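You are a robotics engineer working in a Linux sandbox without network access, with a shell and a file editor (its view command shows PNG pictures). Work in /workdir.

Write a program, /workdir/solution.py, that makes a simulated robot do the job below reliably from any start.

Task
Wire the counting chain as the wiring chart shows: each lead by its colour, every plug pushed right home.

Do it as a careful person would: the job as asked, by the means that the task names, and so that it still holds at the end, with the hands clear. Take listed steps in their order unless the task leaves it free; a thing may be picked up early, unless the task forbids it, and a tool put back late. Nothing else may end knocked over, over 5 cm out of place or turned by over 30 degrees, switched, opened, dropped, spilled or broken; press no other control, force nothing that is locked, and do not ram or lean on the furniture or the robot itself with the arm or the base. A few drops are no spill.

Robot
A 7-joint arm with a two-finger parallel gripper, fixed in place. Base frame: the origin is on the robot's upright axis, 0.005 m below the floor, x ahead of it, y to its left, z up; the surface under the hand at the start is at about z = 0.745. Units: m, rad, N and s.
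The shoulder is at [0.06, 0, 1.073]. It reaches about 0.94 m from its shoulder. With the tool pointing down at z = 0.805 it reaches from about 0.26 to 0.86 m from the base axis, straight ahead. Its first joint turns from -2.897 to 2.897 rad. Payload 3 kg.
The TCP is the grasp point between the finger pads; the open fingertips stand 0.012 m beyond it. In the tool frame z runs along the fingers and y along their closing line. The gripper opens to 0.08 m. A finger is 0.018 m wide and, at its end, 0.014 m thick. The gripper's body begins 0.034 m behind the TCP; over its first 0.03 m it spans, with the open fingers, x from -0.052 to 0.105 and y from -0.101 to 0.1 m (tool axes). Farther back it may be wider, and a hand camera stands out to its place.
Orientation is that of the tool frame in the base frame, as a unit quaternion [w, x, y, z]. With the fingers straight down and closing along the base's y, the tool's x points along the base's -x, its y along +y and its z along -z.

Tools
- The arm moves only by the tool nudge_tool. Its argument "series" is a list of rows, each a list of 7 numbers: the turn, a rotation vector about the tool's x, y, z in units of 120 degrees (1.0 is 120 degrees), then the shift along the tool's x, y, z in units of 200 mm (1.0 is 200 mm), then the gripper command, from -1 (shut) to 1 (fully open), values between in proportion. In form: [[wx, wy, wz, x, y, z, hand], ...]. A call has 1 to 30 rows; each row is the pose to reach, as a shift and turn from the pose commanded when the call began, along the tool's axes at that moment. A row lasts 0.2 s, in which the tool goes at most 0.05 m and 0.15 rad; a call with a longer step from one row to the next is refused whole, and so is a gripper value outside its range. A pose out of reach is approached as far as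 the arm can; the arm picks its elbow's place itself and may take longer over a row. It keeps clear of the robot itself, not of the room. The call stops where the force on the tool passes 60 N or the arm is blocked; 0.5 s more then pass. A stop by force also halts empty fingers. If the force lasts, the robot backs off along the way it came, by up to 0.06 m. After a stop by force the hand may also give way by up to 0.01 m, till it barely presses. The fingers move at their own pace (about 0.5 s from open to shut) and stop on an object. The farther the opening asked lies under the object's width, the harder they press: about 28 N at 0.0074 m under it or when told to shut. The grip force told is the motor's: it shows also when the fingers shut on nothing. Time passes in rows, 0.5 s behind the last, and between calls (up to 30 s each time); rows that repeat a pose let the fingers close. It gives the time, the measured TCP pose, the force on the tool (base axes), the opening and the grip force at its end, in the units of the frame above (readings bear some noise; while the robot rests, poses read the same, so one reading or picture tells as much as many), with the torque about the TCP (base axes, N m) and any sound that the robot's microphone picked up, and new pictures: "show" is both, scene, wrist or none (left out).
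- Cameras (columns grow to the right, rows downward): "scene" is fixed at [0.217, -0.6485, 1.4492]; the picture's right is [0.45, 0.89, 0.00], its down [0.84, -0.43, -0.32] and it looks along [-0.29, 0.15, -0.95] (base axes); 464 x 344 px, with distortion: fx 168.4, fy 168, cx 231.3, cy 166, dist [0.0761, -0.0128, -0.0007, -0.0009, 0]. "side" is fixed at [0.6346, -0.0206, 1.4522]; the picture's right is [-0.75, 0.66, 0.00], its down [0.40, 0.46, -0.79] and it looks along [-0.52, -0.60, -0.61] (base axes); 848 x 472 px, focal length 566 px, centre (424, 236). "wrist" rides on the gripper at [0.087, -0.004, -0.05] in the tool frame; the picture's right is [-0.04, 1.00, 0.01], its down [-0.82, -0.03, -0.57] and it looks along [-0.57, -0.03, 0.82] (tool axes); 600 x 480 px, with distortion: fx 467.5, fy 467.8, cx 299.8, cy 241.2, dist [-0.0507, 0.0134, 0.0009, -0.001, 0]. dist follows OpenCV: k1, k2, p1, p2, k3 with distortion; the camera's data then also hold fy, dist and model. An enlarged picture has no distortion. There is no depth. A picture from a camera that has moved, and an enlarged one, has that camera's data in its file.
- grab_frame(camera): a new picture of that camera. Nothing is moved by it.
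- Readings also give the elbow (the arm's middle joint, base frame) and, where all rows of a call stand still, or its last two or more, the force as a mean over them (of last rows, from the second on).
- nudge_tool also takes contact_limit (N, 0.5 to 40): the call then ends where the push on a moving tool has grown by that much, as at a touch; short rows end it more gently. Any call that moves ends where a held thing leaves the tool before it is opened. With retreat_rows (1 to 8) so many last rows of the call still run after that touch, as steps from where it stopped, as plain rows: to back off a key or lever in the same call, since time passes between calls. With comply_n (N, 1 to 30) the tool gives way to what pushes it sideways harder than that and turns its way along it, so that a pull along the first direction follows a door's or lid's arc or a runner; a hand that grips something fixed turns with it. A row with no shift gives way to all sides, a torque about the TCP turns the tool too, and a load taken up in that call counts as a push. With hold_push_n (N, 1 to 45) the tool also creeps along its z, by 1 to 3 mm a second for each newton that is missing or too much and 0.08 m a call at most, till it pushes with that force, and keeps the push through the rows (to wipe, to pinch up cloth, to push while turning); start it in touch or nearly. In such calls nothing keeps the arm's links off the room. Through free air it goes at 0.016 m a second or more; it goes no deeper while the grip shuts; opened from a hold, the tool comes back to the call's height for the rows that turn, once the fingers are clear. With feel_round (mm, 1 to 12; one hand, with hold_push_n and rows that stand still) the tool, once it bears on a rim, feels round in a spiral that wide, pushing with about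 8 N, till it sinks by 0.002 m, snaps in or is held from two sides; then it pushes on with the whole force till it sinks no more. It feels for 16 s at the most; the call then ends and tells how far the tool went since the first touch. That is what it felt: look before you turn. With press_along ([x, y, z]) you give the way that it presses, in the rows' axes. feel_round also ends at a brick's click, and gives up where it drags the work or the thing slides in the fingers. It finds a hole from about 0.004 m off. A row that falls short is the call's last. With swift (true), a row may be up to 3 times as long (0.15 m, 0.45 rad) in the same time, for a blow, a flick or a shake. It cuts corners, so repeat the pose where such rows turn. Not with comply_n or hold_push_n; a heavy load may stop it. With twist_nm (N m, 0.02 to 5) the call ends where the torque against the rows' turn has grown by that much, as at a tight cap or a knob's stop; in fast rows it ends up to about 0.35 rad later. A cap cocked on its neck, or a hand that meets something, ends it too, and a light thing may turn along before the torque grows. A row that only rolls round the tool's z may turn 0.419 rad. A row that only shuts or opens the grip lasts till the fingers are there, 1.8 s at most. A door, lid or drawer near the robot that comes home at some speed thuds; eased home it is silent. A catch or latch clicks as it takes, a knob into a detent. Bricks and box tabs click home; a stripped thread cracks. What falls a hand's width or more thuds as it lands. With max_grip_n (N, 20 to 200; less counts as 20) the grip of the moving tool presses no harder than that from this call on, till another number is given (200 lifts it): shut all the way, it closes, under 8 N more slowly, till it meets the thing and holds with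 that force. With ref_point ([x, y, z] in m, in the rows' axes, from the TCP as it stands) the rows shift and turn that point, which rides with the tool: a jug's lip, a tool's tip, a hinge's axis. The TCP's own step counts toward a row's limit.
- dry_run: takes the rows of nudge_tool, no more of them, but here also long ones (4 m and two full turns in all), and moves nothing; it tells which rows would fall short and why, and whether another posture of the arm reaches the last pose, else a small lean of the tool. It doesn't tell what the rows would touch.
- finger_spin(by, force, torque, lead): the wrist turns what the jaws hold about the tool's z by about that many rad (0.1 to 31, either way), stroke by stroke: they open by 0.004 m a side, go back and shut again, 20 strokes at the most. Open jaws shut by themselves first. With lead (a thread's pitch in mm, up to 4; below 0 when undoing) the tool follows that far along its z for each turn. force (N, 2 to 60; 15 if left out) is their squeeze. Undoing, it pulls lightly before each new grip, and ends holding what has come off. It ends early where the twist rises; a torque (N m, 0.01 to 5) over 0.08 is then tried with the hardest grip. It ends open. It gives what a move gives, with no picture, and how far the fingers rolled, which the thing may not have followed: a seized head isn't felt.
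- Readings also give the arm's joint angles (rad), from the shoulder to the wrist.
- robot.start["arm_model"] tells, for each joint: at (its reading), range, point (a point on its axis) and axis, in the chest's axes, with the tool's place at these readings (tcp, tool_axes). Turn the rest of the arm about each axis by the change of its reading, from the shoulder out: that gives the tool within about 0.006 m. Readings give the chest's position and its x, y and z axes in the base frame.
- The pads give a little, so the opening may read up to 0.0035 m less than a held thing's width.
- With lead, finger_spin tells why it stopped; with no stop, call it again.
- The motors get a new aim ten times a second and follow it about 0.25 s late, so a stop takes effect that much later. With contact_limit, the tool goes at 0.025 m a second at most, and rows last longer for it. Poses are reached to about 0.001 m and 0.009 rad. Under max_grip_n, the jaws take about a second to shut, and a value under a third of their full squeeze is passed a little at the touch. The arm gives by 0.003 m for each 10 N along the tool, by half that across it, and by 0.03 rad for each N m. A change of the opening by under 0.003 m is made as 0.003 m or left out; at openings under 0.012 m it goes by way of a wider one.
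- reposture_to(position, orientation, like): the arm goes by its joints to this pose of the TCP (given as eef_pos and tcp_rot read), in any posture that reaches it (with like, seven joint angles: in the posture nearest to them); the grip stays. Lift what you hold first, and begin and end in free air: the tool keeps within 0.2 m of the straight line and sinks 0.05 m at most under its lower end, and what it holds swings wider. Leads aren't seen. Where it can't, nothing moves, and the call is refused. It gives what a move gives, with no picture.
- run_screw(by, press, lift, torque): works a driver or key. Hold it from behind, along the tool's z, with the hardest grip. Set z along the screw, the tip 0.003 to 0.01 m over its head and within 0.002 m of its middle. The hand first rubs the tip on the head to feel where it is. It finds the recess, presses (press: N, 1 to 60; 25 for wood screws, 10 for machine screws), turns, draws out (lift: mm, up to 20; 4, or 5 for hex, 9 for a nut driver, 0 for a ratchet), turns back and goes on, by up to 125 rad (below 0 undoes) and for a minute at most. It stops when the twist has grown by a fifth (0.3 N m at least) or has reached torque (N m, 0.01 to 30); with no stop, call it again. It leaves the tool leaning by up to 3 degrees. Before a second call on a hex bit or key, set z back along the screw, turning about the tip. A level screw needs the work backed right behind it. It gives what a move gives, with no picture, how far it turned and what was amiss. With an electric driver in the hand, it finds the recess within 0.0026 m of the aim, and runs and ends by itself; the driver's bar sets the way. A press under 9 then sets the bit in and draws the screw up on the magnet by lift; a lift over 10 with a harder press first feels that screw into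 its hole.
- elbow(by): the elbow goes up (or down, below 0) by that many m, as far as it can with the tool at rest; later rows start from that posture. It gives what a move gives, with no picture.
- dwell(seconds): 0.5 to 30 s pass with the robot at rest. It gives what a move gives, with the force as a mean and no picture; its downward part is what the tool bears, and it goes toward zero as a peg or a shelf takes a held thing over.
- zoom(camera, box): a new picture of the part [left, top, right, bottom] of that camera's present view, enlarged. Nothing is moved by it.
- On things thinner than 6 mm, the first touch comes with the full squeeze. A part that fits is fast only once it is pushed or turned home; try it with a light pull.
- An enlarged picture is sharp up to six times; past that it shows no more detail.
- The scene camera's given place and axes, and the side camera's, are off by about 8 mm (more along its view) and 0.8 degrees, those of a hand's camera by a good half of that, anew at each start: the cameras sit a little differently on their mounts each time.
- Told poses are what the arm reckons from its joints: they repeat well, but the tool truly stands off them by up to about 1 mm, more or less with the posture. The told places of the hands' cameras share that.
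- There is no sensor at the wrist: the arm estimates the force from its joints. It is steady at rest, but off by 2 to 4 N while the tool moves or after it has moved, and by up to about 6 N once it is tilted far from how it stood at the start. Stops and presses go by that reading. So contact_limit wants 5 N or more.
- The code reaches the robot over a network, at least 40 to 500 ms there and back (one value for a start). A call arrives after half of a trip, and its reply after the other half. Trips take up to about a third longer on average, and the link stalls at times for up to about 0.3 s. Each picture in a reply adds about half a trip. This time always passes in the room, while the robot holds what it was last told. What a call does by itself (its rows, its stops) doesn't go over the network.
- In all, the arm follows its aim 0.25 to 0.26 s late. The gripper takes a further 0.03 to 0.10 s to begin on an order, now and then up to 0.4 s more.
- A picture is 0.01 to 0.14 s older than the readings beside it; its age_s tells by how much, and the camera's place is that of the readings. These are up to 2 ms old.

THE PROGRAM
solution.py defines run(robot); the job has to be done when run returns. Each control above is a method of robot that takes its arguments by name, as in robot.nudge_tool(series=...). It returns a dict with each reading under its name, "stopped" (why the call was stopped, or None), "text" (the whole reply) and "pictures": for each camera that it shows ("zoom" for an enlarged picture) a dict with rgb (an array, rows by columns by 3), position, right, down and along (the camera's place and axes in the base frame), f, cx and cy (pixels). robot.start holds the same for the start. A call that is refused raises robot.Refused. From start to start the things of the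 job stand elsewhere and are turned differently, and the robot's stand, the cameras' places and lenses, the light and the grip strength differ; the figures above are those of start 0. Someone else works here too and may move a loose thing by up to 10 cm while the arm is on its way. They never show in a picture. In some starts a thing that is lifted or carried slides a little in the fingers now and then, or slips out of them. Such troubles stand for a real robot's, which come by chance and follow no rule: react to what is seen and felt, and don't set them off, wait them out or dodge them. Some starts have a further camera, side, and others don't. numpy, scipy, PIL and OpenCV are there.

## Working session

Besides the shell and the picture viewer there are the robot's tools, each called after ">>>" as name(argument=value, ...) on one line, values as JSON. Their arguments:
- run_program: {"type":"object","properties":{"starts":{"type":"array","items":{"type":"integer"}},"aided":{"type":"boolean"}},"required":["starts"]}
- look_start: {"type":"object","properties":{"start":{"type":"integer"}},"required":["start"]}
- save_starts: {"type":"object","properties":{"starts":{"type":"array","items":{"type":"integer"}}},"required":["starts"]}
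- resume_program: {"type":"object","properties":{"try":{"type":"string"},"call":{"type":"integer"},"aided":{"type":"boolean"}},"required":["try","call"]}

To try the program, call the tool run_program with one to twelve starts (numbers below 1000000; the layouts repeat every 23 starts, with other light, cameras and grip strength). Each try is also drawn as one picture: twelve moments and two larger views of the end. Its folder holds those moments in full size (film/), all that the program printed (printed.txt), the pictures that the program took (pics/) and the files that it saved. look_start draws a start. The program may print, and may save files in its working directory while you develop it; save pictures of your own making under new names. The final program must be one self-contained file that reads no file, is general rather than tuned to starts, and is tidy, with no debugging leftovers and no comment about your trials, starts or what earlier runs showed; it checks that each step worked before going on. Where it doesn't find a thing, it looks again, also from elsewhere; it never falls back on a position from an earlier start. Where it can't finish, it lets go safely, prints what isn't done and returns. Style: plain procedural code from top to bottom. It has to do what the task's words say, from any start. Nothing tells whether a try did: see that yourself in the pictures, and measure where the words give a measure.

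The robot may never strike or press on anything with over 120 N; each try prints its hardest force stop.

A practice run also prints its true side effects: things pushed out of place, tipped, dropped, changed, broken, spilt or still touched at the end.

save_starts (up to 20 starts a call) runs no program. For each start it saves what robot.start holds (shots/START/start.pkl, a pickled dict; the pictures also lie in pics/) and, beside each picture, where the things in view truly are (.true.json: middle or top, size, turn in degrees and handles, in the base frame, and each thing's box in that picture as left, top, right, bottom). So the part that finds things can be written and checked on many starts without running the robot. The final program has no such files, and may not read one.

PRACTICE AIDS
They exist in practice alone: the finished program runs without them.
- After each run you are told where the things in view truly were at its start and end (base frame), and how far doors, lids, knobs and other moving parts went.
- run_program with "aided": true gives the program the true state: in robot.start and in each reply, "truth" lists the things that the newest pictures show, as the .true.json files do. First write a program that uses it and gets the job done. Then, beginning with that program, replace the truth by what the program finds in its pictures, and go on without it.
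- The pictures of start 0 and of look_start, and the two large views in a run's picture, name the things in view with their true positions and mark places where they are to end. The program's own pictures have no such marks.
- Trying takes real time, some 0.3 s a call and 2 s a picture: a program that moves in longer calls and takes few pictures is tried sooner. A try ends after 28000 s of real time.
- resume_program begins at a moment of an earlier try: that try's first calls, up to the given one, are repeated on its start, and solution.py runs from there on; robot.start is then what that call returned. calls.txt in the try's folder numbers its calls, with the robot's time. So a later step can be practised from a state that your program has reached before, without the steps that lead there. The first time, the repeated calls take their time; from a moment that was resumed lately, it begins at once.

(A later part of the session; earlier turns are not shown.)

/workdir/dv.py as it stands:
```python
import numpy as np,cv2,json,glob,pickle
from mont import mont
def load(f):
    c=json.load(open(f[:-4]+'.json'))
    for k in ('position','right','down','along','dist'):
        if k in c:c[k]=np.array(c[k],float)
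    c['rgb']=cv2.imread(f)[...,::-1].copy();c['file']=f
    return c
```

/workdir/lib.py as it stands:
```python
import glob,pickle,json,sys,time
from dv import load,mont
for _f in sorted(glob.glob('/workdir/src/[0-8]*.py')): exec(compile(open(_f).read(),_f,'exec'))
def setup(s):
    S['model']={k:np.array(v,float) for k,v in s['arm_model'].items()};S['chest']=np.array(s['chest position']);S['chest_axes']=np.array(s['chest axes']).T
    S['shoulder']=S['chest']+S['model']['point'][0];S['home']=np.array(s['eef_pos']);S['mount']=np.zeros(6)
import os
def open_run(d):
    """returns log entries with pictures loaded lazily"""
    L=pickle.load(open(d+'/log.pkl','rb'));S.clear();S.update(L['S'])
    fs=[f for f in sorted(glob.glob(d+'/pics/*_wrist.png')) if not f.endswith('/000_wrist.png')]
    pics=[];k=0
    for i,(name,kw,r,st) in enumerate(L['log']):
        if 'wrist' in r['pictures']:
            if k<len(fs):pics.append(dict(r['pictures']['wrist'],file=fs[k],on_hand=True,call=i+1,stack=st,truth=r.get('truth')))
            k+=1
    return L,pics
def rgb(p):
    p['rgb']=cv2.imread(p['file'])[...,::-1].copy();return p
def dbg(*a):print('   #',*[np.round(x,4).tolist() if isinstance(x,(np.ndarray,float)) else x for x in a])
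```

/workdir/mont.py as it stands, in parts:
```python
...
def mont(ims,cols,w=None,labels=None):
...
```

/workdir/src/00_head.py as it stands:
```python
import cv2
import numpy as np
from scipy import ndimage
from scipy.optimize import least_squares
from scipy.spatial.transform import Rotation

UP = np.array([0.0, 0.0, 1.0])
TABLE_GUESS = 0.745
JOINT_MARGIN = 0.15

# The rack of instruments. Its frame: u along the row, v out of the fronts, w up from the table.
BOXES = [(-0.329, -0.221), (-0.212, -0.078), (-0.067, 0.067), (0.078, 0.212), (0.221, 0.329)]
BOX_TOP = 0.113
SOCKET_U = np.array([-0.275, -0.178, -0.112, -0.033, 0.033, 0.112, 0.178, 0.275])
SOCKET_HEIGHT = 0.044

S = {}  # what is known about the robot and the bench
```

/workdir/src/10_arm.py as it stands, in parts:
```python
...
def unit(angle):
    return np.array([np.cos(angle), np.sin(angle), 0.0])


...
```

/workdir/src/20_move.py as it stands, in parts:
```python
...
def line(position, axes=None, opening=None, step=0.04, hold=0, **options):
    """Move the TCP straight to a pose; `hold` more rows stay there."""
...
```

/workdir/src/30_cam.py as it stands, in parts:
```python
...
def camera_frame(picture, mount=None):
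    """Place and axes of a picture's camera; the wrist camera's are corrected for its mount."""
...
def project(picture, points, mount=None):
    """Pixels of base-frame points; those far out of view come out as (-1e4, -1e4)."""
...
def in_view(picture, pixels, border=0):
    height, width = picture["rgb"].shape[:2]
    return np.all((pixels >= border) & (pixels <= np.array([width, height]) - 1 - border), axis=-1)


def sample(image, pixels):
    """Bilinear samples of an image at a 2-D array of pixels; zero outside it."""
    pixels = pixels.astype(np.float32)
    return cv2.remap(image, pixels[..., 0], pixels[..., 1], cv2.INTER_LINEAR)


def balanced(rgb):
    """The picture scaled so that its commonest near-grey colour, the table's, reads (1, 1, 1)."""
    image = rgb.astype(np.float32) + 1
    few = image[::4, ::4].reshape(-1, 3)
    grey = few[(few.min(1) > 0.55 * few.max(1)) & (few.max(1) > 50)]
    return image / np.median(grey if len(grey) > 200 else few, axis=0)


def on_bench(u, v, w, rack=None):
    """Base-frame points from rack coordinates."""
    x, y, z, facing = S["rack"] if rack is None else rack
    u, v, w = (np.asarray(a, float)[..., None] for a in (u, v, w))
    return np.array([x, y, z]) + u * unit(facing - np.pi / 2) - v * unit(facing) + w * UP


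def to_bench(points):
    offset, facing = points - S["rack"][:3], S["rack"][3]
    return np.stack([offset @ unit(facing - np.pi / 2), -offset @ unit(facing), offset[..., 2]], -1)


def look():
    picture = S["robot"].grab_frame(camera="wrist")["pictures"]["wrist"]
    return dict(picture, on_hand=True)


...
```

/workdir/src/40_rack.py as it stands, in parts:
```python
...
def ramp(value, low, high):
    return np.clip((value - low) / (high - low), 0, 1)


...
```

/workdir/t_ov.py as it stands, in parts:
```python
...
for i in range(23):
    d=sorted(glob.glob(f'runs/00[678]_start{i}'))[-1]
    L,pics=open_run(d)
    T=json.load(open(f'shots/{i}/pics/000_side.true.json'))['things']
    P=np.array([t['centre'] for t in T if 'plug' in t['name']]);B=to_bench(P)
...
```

View /workdir/v/a.jpg

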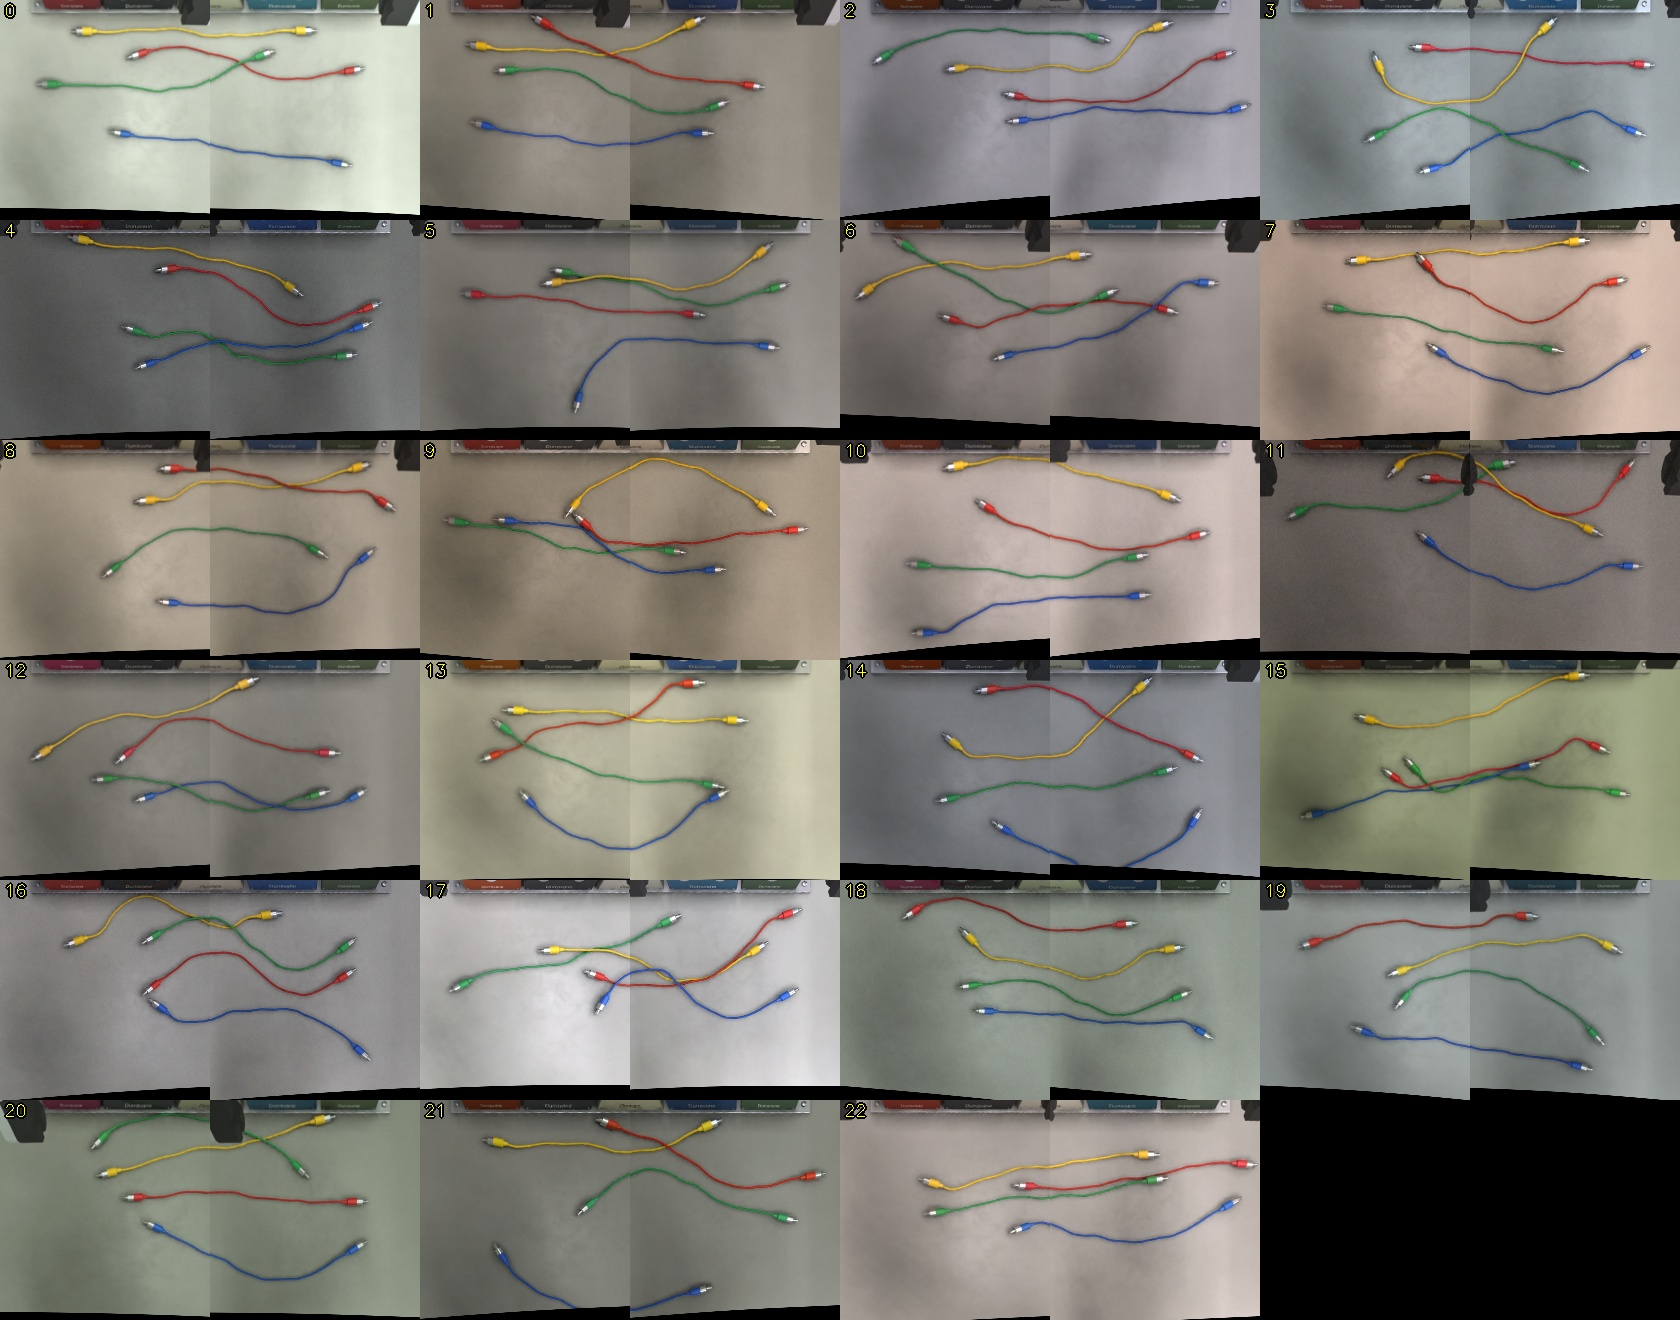

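```bash
cd /workdir; sed -i 's/^SOCKET_HEIGHT = 0.044/SOCKET_HEIGHT = 0.045/' src/00_head.py; cat > m4.py <<'E'
from lib import *
L,pics=open_run('runs/006_start0')
p=load('runs/003_start0/pics/012_wrist.png');p['on_hand']=True
s=10;H=np.radians(-4.5)
a,b=np.meshgrid(np.arange(-45*s,30*s)/s/1000,np.arange(-12*s,12*s)/s/1000)
W=np.array([.355,-.456,.752])+a[...,None]*unit(H)+b[...,None]*unit(H-np.pi/2)
im=sample(p['rgb'],project(p,W));print(p['position'])
for X in range(-45,30,5):
    cv2.line(im,((X+45)*s,0),((X+45)*s,240),(255,0,0));cv2.putText(im,str(X),((X+45)*s,12),0,.4,(255,0,0))
# colour stats
pl=np.full((400,750,3),255,np.uint8)
col=dict(red=(255,0,0),yellow=(220,180,0),blue=(0,0,255),green=(0,160,0));A={k:[] for k in col}
for i in range(23):
    L,pics=open_run(sorted(glob.glob(f'runs/00[678]_start{i}'))[-1])
    T=json.load(open(f'shots/{i}/pics/000_side.true.json'))['things']
    for p in pics[-2:]:
        B=cv2.blur(balanced(rgb(p)['rgb']),(5,5))
        for t in T:
            if 'plug' in t['name']:
                q=project(p,np.array([t['centre']]))
                if in_view(p,q,5)[0]:A[t['name'].split()[0]].append(B[int(q[0,1]),int(q[0,0])])
for k,v in A.items():
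    v=np.array(v);h=cv2.cvtColor(v[None],cv2.COLOR_RGB2HSV)[0];hh=(h[:,0]+60)%360-60
    print(k,np.median(v,0).round(2),np.percentile(hh,[2,50,98]).round(),np.percentile(h[:,1],[2,50,98]).round(2),np.percentile(h[:,2],[2,50,98]).round(2))
cv2.imwrite('v/a.png',im[...,::-1])
E
python3 m4.py
```

```text
[ 0.3495 -0.4308  0.8723]
red [1.32 1.08 1.18] [-44.  -0. 284.] [0.03 0.16 0.76] [0.83 1.35 2.04]
yellow [1.48 1.4  1.24] [-45.  47. 261.] [0.01 0.11 0.76] [1.08 1.52 1.77]
blue [1.19 1.26 1.42] [200. 226. 239.] [0.04 0.18 0.74] [0.87 1.42 2.14]
green [1.19 1.28 1.3 ] [ 60. 180. 241.] [0.01 0.08 0.52] [0.78 1.32 2.11]
```

View /workdir/v/a.png

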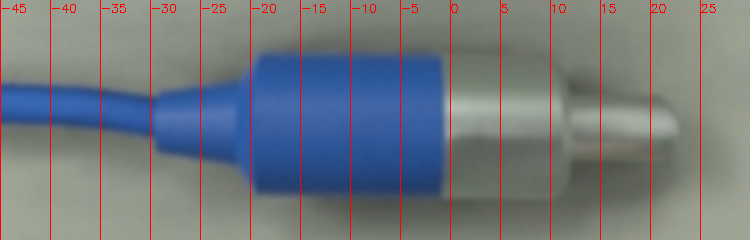

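```bash
cd /workdir; cat > src/00_head.py <<'E'
"""Wire the counting chain: plug each coloured lead into the two sockets that the chart names."""
import cv2
import numpy as np
from scipy import ndimage, sparse
from scipy.optimize import least_squares
from scipy.sparse.csgraph import dijkstra
from scipy.spatial.transform import Rotation

UP = np.array([0.0, 0.0, 1.0])
TABLE_GUESS = 0.745
JOINT_MARGIN = 0.15

# The rack of instruments. Its frame: u along the row, v out of the fronts, w up from the table.
BOXES = [(-0.329, -0.221), (-0.212, -0.078), (-0.067, 0.067), (0.078, 0.212), (0.221, 0.329)]
BOX_TOP = 0.114
SOCKETS = ["HV SUPPLY OUT", "DETECTOR HV", "DETECTOR SIGNAL", "ANALYSER IN",
           "ANALYSER OUT", "AMPLIFIER IN", "AMPLIFIER OUT", "COUNTER IN"]
SOCKET_U = np.array([-0.275, -0.178, -0.112, -0.033, 0.033, 0.112, 0.178, 0.275])
SOCKET_HEIGHT = 0.045

# The chart's rows, top to bottom, as pairs of sockets; and the hue of each lead in degrees.
CHART_ROWS = [(0, 1), (2, 5), (3, 6), (4, 7)]
HUES = {"red": 0.0, "yellow": 48.0, "blue": 222.0, "green": 138.0}

# A plug's place is the point of its axis where the coloured barrel meets the metal sleeve.
PLUG_RADIUS = 0.007
BARREL = 0.019  # from that place back to the barrel's shoulder
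TAIL = 0.029  # ... back to where the cable begins
TIP = 0.022  # ... on to the pin's tip
SEATED = 0.010  # ... on to the instrument's front, once it is home
CABLE = 0.40

# Leaning the hand by TILT keeps its camera off the table and its front off the instruments.
TILT = np.radians(30)
GRIP_BACK = 0.016

# The table map has one cell per millimetre.
MAP_U, MAP_V = np.meshgrid(np.arange(-0.62, 0.62, 0.001), np.arange(0.0, 0.56, 0.001))

S = {}  # what is known about the robot and the bench


E
cat > src/50_leads.py <<'E'
# ---------------------------------------------------------------- finding leads and plugs

def lead_colours(picture):
    """For each lead, how strongly each pixel has its colour."""
    if "leads" not in picture:
        image = cv2.GaussianBlur(balanced(picture["rgb"]), (0, 0), 0.7)
        hue = cv2.cvtColor(image, cv2.COLOR_RGB2HSV)[..., 0]
        strength = np.ptp(image, axis=-1) / (image.max(-1) + 0.15)
        picture["leads"] = {colour: strength * ramp(np.abs((hue - own + 180) % 360 - 180), 30, 18)
                            for colour, own in HUES.items()}
    return picture["leads"]


def cells(points):
    """Map cells (column, row) of base-frame points."""
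    return (to_bench(points)[..., :2] - [MAP_U[0, 0], MAP_V[0, 0]]) * 1000


def from_cells(column, row, height):
    return on_bench(MAP_U[0, 0] + column / 1000, MAP_V[0, 0] + row / 1000, height)


def table_map(pictures):
    """For each lead, a top view of where its colour lies on the table."""
    points = on_bench(MAP_U, MAP_V, 0.005)
    open_table = (MAP_V > 0.003) | (np.abs(MAP_U) > 0.37)
    nearest = np.full(MAP_U.shape, np.inf)
    masks = {colour: np.zeros(MAP_U.shape, np.float32) for colour in HUES}
    for picture in pictures:
        pixels = project(picture, points)
        rays = points - picture["position"]
        in_tool = rays @ picture["tool"]
        distance = np.linalg.norm(rays, axis=-1)
        short_of_fingers = -in_tool[..., 0] < 1.2 * in_tool[..., 2]
        better = in_view(picture, pixels, 2) & short_of_fingers & open_table & (distance < nearest)
        nearest[better] = distance[better]
        for colour, strength in lead_colours(picture).items():
            flat = sample(strength, pixels)
            full = np.maximum(cv2.dilate(flat, np.ones((9, 9))), 0.3)
            masks[colour][better] = ramp(flat / full, 0.35, 0.75)[better]
    return masks


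def detect_plugs(masks, colour):
    """The loose plugs of one colour in a table map, the clearest first."""
    mask = masks[colour]
    covered = np.clip(sum(masks.values()) - mask, 0, 1)
    bulk = cv2.GaussianBlur(mask, (0, 0), 4.5)
    along, across = (a.ravel() for a in np.meshgrid(np.arange(-24.0, 24.1), np.arange(-12.0, 12.1)))
    side = np.abs(across)
    barrel = (np.abs(along) < 9.5) & (side < 6.5)
    inside = [barrel & (across > 2), barrel & (across < -2), barrel & (along > 4), barrel & (along < -4),
              (along < -11) & (along > -22) & (side < 2.5)]
    outside = [(np.abs(along) < 10) & (side > 8.5), (along > 11) & (side < 7.5), (along < -12) & (side > 5.5)]
    angles = np.arange(0, 2 * np.pi, np.radians(7.5))[:, None]
    pattern = np.stack([along * np.cos(angles) - across * np.sin(angles),
                        along * np.sin(angles) + across * np.cos(angles)], -1)
    peaks = np.argwhere((bulk > 0.48) & (bulk == cv2.dilate(bulk, np.ones((11, 11)))))
    found = []
    for row, column in sorted(peaks.tolist(), key=lambda peak: -bulk[peak[0], peak[1]])[:10]:
        centres = np.array([(column + i, row + j) for i in (-3, -1.5, 0, 1.5, 3) for j in (-3, -1.5, 0, 1.5, 3)])
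        spots = (centres[:, None, None] + pattern).reshape(-1, len(along), 2)
        own, hidden = sample(mask, spots), sample(covered, spots)
        parts = [np.minimum(own + 0.5 * hidden, 1)[:, part].mean(1) for part in inside]
        parts += [1 - own[:, part].mean(1) for part in outside]
        score = 0.6 * np.mean(parts, 0) + 0.4 * np.min(parts, 0)
        centre, angle = centres[score.argmax() // len(angles)], angles[score.argmax() % len(angles), 0]
        front = centre + 500 * BARREL * np.array([np.cos(angle), np.sin(angle)])
        found.append({"colour": colour, "score": score.max(), "place": from_cells(*front, PLUG_RADIUS),
                      "heading": S["rack"][3] - np.pi / 2 - angle, "pitch": 0.0})
    plugs = []
    for plug in sorted(found, key=lambda plug: -plug["score"]):
        if plug["score"] > 0.68 and all(np.linalg.norm(grip_point(plug) - grip_point(p)) > 0.012 for p in plugs):
            plugs.append(plug)
    return plugs


def plug_axis(plug):
    return unit(plug["heading"]) * np.cos(plug["pitch"]) + UP * np.sin(plug["pitch"])


def grip_point(plug):
    return plug["place"] - GRIP_BACK * plug_axis(plug)


def barrel_outline(plug, eye):
    """Points on the coloured part's outline as seen from `eye`, and the outward direction at each."""
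    axis = plug_axis(plug)
    toward = eye - plug["place"]
    behind = toward @ axis < 0
    toward = toward - axis * (toward @ axis)
    graze = np.arccos(min(0.9, PLUG_RADIUS / np.linalg.norm(toward)))
    toward /= np.linalg.norm(toward)
    side = np.cross(axis, toward)
    marks = [(-back, PLUG_RADIUS, sign * graze, 0) for back in np.linspace(0.002, 0.017, 7) for sign in (-1, 1)]
    marks += [(-back, 0.0042 - 0.175 * (back - 0.021), sign * graze, 0) for back in (0.0245, 0.026, 0.0275)
              for sign in (-1, 1)]
    marks += [(0.0, PLUG_RADIUS, angle, 1) for angle in np.linspace(-0.8, 0.8, 8)]
    marks += [(-BARREL - 0.0006, 0.0062, sign * (2.05 if behind else 1.1), -1) for sign in (-1, 1)]
    ahead, radius, angle, end = np.array(marks).T[..., None]
    radial = toward * np.cos(angle) + side * np.sin(angle)
    return plug["place"] + axis * ahead + radial * radius, axis * end + radial * (end <= 0)


def refine_plug(plug, pictures):
    """Fit a plug's place, heading and pitch to its colour edges. None if it isn't there."""
    def posed(values):
        return dict(plug, place=values[:3], heading=values[3], pitch=values[4])

    first = np.r_[plug["place"], plug["heading"], plug["pitch"]]
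    leeway = np.array([0.01, 0.01, 0.003 if len(pictures) > 1 else 0.0002, 1.0, 0.2 if len(pictures) > 1 else 0.02])
    eyes = [camera_frame(picture)[0] for picture in pictures]
    values = first
    for reach in (0.005, 0.003, 0.002):
        edges = []
        for picture, eye in zip(pictures, eyes):
            points, outward = barrel_outline(posed(values), eye)
            pixels = project(picture, points)
            normals = project(picture, points + 0.001 * outward) - pixels
            normals /= np.linalg.norm(normals, axis=1, keepdims=True) + 1e-9
            scale = picture["f"] / np.linalg.norm(eye - values[:3])
            steps = np.arange(-reach * scale - 2, reach * scale + 2, 0.25)
            profiles = sample(lead_colours(picture)[plug["colour"]],
                              pixels[:, None] + steps[:, None] * normals[:, None])
            fall = -ndimage.gaussian_filter1d(profiles, 4, axis=1, order=1, mode="nearest")
            clear = (fall.max(1) > 0.008) & in_view(picture, pixels, 4)
            edges.append((pixels + steps[fall.argmax(1), None] * normals, normals / scale, clear))

        def misses(values):
            errors = [((project(picture, barrel_outline(posed(values), eye)[0]) - edge) * normals).sum(1)[clear]
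                      for picture, eye, (edge, normals, clear) in zip(pictures, eyes, edges)]
            return np.concatenate([error / 0.0004 for error in errors] + [(values - first) / leeway])

        fit = least_squares(misses, values, loss="soft_l1", x_scale=[0.001] * 3 + [0.05] * 2, max_nfev=25)
        values = fit.x
    agreeing = np.sum(np.abs(fit.fun[:-5]) < 2) / (len(pictures) * len(points))
    return dict(posed(values), agreeing=agreeing) if agreeing > 0.6 else None


def trace_cable(masks, colour, start, end):
    """The cable's course between two points, as points 5 mm apart."""
    own = cv2.GaussianBlur(masks[colour], (0, 0), 1.2)[::2, ::2]
    any_lead = cv2.dilate(sum(masks.values()), np.ones((3, 3)))[::2, ::2]
    cost = (1 / (0.03 + own + 0.12 * np.minimum(any_lead, 1))).ravel()
    index = np.arange(own.size).reshape(own.shape)
    links = [(index[:, :-1], index[:, 1:], 1.0), (index[:-1], index[1:], 1.0),
             (index[:-1, :-1], index[1:, 1:], 1.414), (index[:-1, 1:], index[1:, :-1], 1.414)]
    first, second = (np.concatenate([link[k].ravel() for link in links]) for k in (0, 1))
    length = np.concatenate([np.full(link[0].size, link[2]) for link in links])
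    graph = sparse.csr_matrix((length * (cost[first] + cost[second]), (first, second)), shape=(own.size,) * 2)
    ends = np.clip(np.rint(cells(np.array([start, end])) / 2), 0, np.array(own.shape[::-1]) - 1).astype(int)
    node, goal = index[ends[:, 1], ends[:, 0]]
    previous = dijkstra(graph, directed=False, indices=goal, return_predecessors=True)[1]
    nodes = [node]
    while nodes[-1] != goal:
        nodes.append(previous[nodes[-1]])
    rows, columns = np.unravel_index(nodes, own.shape)
    course = ndimage.gaussian_filter1d(from_cells(2.0 * columns, 2.0 * rows, 0.002), 2, axis=0, mode="nearest")
    arc = np.r_[0, np.cumsum(np.linalg.norm(np.diff(course, axis=0), axis=1))]
    return np.column_stack([np.interp(np.arange(0, arc[-1] + 1e-6, 0.005), arc, course[:, k]) for k in range(3)])


E
python3 - <<'E'
s=open('lib.py').read()
s=s.replace("        if 'wrist' in r['pictures']:","        if 'tcp_rot' in r: tool=Rotation.from_quat(np.roll(r['tcp_rot'],-1)).as_matrix()\n        if 'wrist' in r['pictures']:").replace("on_hand=True,","on_hand=True,tool=tool,")
open('lib.py','w').write(s)
s=open('src/30_cam.py').read()
s=s.replace('return dict(picture, on_hand=True)','return dict(picture, on_hand=True, tool=S["axes"])')
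open('src/30_cam.py','w').write(s)
E
cat >> lib.py <<'E'
COL=dict(red=(0,0,255),yellow=(0,200,230),blue=(255,60,0),green=(0,170,0))
def draw_map(masks,plugs=(),traces=()):
    im=np.full(MAP_U.shape+(3,),255.)
    for k,m in masks.items(): im=im*(1-m[...,None])+m[...,None]*COL[k]
    im=im.astype(np.uint8)
    for p in plugs:
        a,b=cells(np.array([p['place']-.019*plug_axis(p),p['place']+.022*plug_axis(p)])).round().astype(int)
        cv2.arrowedLine(im,a,b,(0,0,0),1,tipLength=.3)
    for t in traces:
        for q in cells(t).round().astype(int)[::2]:cv2.circle(im,q,1,(0,0,0),-1)
    return im
E
cat > t_pl.py <<'E'
from lib import *
ims=[];lab=[]
for i in range(23):
    L,pics=open_run(sorted(glob.glob(f'runs/00[678]_start{i}'))[-1]);S['rack'][2]-=.001
    T=json.load(open(f'shots/{i}/pics/000_side.true.json'))['things']
    P=[rgb(p) for p in pics[-2:]];t0=time.time();M=table_map(P);t1=time.time();allp=[];tr=[];out=[]
    for c in HUES:
        pl=detect_plugs(M,c);tp=np.array([t['centre'] for t in T if t['name']==c+' plug'])
        for p in pl:
            r=refine_plug(p,[min(P,key=lambda q:np.linalg.norm(q['position']-p['place']))])
            out.append('%.2f/%.1f/%s'%(p['score'],1000*np.linalg.norm((tp-p['place'])[:,:2],axis=1).min(),'-' if r is None else '%.1f'%(1000*np.linalg.norm((tp-r['place'])[:,:2],axis=1).min())))
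        if len(pl)!=2:out.append('!!'+c)
        allp+=pl
        if len(pl)>=2:tr.append(trace_cable(M,c,*[p['place']-TAIL*plug_axis(p) for p in pl[:2]]))
    print(i,' '.join(out),'%.1f %.1f'%(t1-t0,time.time()-t1))
    if i in(4,9,15,17):ims.append(draw_map(M,allp,tr)[:330,200:-200]);lab.append(i)
cv2.imwrite('v/a.png',mont(ims,2,None,lab))
E
python3 t_pl.py
```

```text
0 0.97/2.1/2.3 0.91/5.4/1.6 !!yellow 0.93/2.4/2.5 0.91/2.9/1.5 0.97/0.6/1.2 0.93/4.0/2.2 0.4 0.5
1 0.97/2.7/2.6 !!red !!yellow 0.96/2.0/1.0 0.95/4.7/3.2 0.96/2.9/1.2 0.92/3.3/2.6 0.3 0.6
2 0.97/1.2/2.2 0.90/3.1/1.2 0.94/3.4/1.8 !!yellow 0.97/1.4/2.4 0.88/3.4/1.4 0.96/3.0/2.2 0.92/5.7/1.9 0.3 0.6
3 0.97/0.5/1.6 0.95/4.5/2.5 0.97/1.7/1.2 0.75/7.6/0.5 0.98/0.8/1.4 0.94/4.7/2.8 0.93/3.7/2.7 0.93/2.0/1.5 0.3 0.6
4 0.98/1.7/2.1 0.94/6.7/2.0 0.95/4.9/1.6 !!yellow 0.96/1.8/2.1 0.92/5.5/2.9 0.95/2.3/2.1 0.93/3.2/2.8 0.3 0.6
5 0.98/3.8/3.0 0.93/3.1/1.5 0.97/6.1/3.7 !!yellow 0.97/0.6/0.9 0.94/4.2/3.6 0.95/0.7/0.1 0.95/4.3/3.4 0.3 0.7
6 0.94/2.7/2.7 0.75/3.0/1.5 0.98/2.0/1.8 !!yellow 0.97/1.3/1.4 0.90/5.3/2.1 0.96/2.6/1.7 !!green 0.3 0.5
7 0.98/2.3/3.1 0.95/3.4/1.9 !!yellow 0.96/2.1/2.6 0.91/4.6/1.7 0.93/2.0/2.3 0.89/4.4/2.4 0.3 0.5
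8 0.96/3.6/2.0 !!red 0.94/4.8/2.6 !!yellow 0.96/1.8/2.0 0.90/4.1/2.2 0.90/3.3/2.0 0.89/4.2/2.2 0.3 0.4
9 0.98/0.9/2.8 0.96/3.1/1.0 0.96/4.1/2.3 0.91/6.6/1.9 0.97/2.7/1.4 0.95/4.0/2.4 0.97/1.9/2.0 0.91/3.5/1.6 0.3 0.8
10 0.97/1.3/2.5 0.96/1.9/2.0 0.95/5.2/2.6 !!yellow 0.97/1.5/1.9 0.92/3.3/2.6 0.93/2.6/2.4 0.90/3.0/2.3 0.4 0.6
11 !!red 0.94/3.1/2.1 !!yellow 0.97/2.9/3.0 0.95/3.2/2.4 0.96/2.1/0.2 !!green 0.3 0.3
12 0.95/2.5/2.5 0.92/5.0/2.6 0.98/4.5/- !!yellow 0.96/1.7/2.3 0.91/4.0/2.9 0.93/3.6/2.3 0.92/4.1/2.7 0.3 0.6
13 0.95/2.4/1.4 !!red 0.96/1.3/0.4 0.95/3.7/3.0 0.93/2.4/0.9 0.93/3.6/2.5 0.95/1.3/0.4 0.90/4.0/2.7 0.3 0.5
14 0.97/1.5/0.7 !!red 0.97/4.4/3.1 !!yellow 0.95/4.4/3.0 0.91/4.5/2.3 0.96/0.9/1.3 0.91/4.8/3.1 0.3 0.5
15 0.94/2.5/0.7 0.92/4.3/3.0 0.96/3.2/3.0 !!yellow 0.95/3.3/3.7 0.88/2.7/0.8 0.91/1.9/1.1 0.90/4.9/2.9 0.3 0.6
16 0.96/1.7/0.4 0.90/6.5/2.7 0.97/6.6/4.2 0.72/3.4/0.7 0.97/1.4/2.7 0.94/4.0/2.7 0.97/1.8/0.4 0.91/7.5/3.3 0.3 0.6
17 0.97/1.0/1.2 0.92/4.5/2.3 0.99/0.6/1.2 0.94/6.0/2.6 0.96/0.7/1.7 0.93/4.0/2.0 0.95/2.9/3.1 0.93/3.2/1.0 0.3 0.7
18 0.96/3.8/0.6 0.95/4.4/3.4 0.98/3.8/3.7 0.96/1.0/1.8 0.95/1.7/2.8 0.92/2.2/1.2 0.94/3.0/2.8 0.90/1.6/1.0 0.3 0.7
19 0.98/2.9/1.4 !!red 0.96/4.4/2.8 0.94/3.1/0.8 0.95/2.4/2.5 0.94/1.7/1.4 0.89/3.1/2.1 0.87/4.1/1.0 0.3 0.6
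20 0.98/3.4/2.8 0.95/2.3/0.3 0.97/4.2/1.0 !!yellow 0.95/3.0/3.0 0.93/2.5/0.8 0.88/7.9/3.3 !!green 0.4 0.4
21 0.98/1.7/2.8 !!red !!yellow 0.96/2.2/2.3 0.92/4.7/2.9 0.97/2.9/3.2 0.88/5.4/1.1 0.3 0.4
22 0.98/3.1/2.1 0.91/5.5/2.4 0.97/4.1/2.1 0.97/2.9/2.2 0.95/1.3/1.5 0.88/6.6/3.0 0.95/4.1/2.8 0.93/2.2/1.4 0.3 0.6
```

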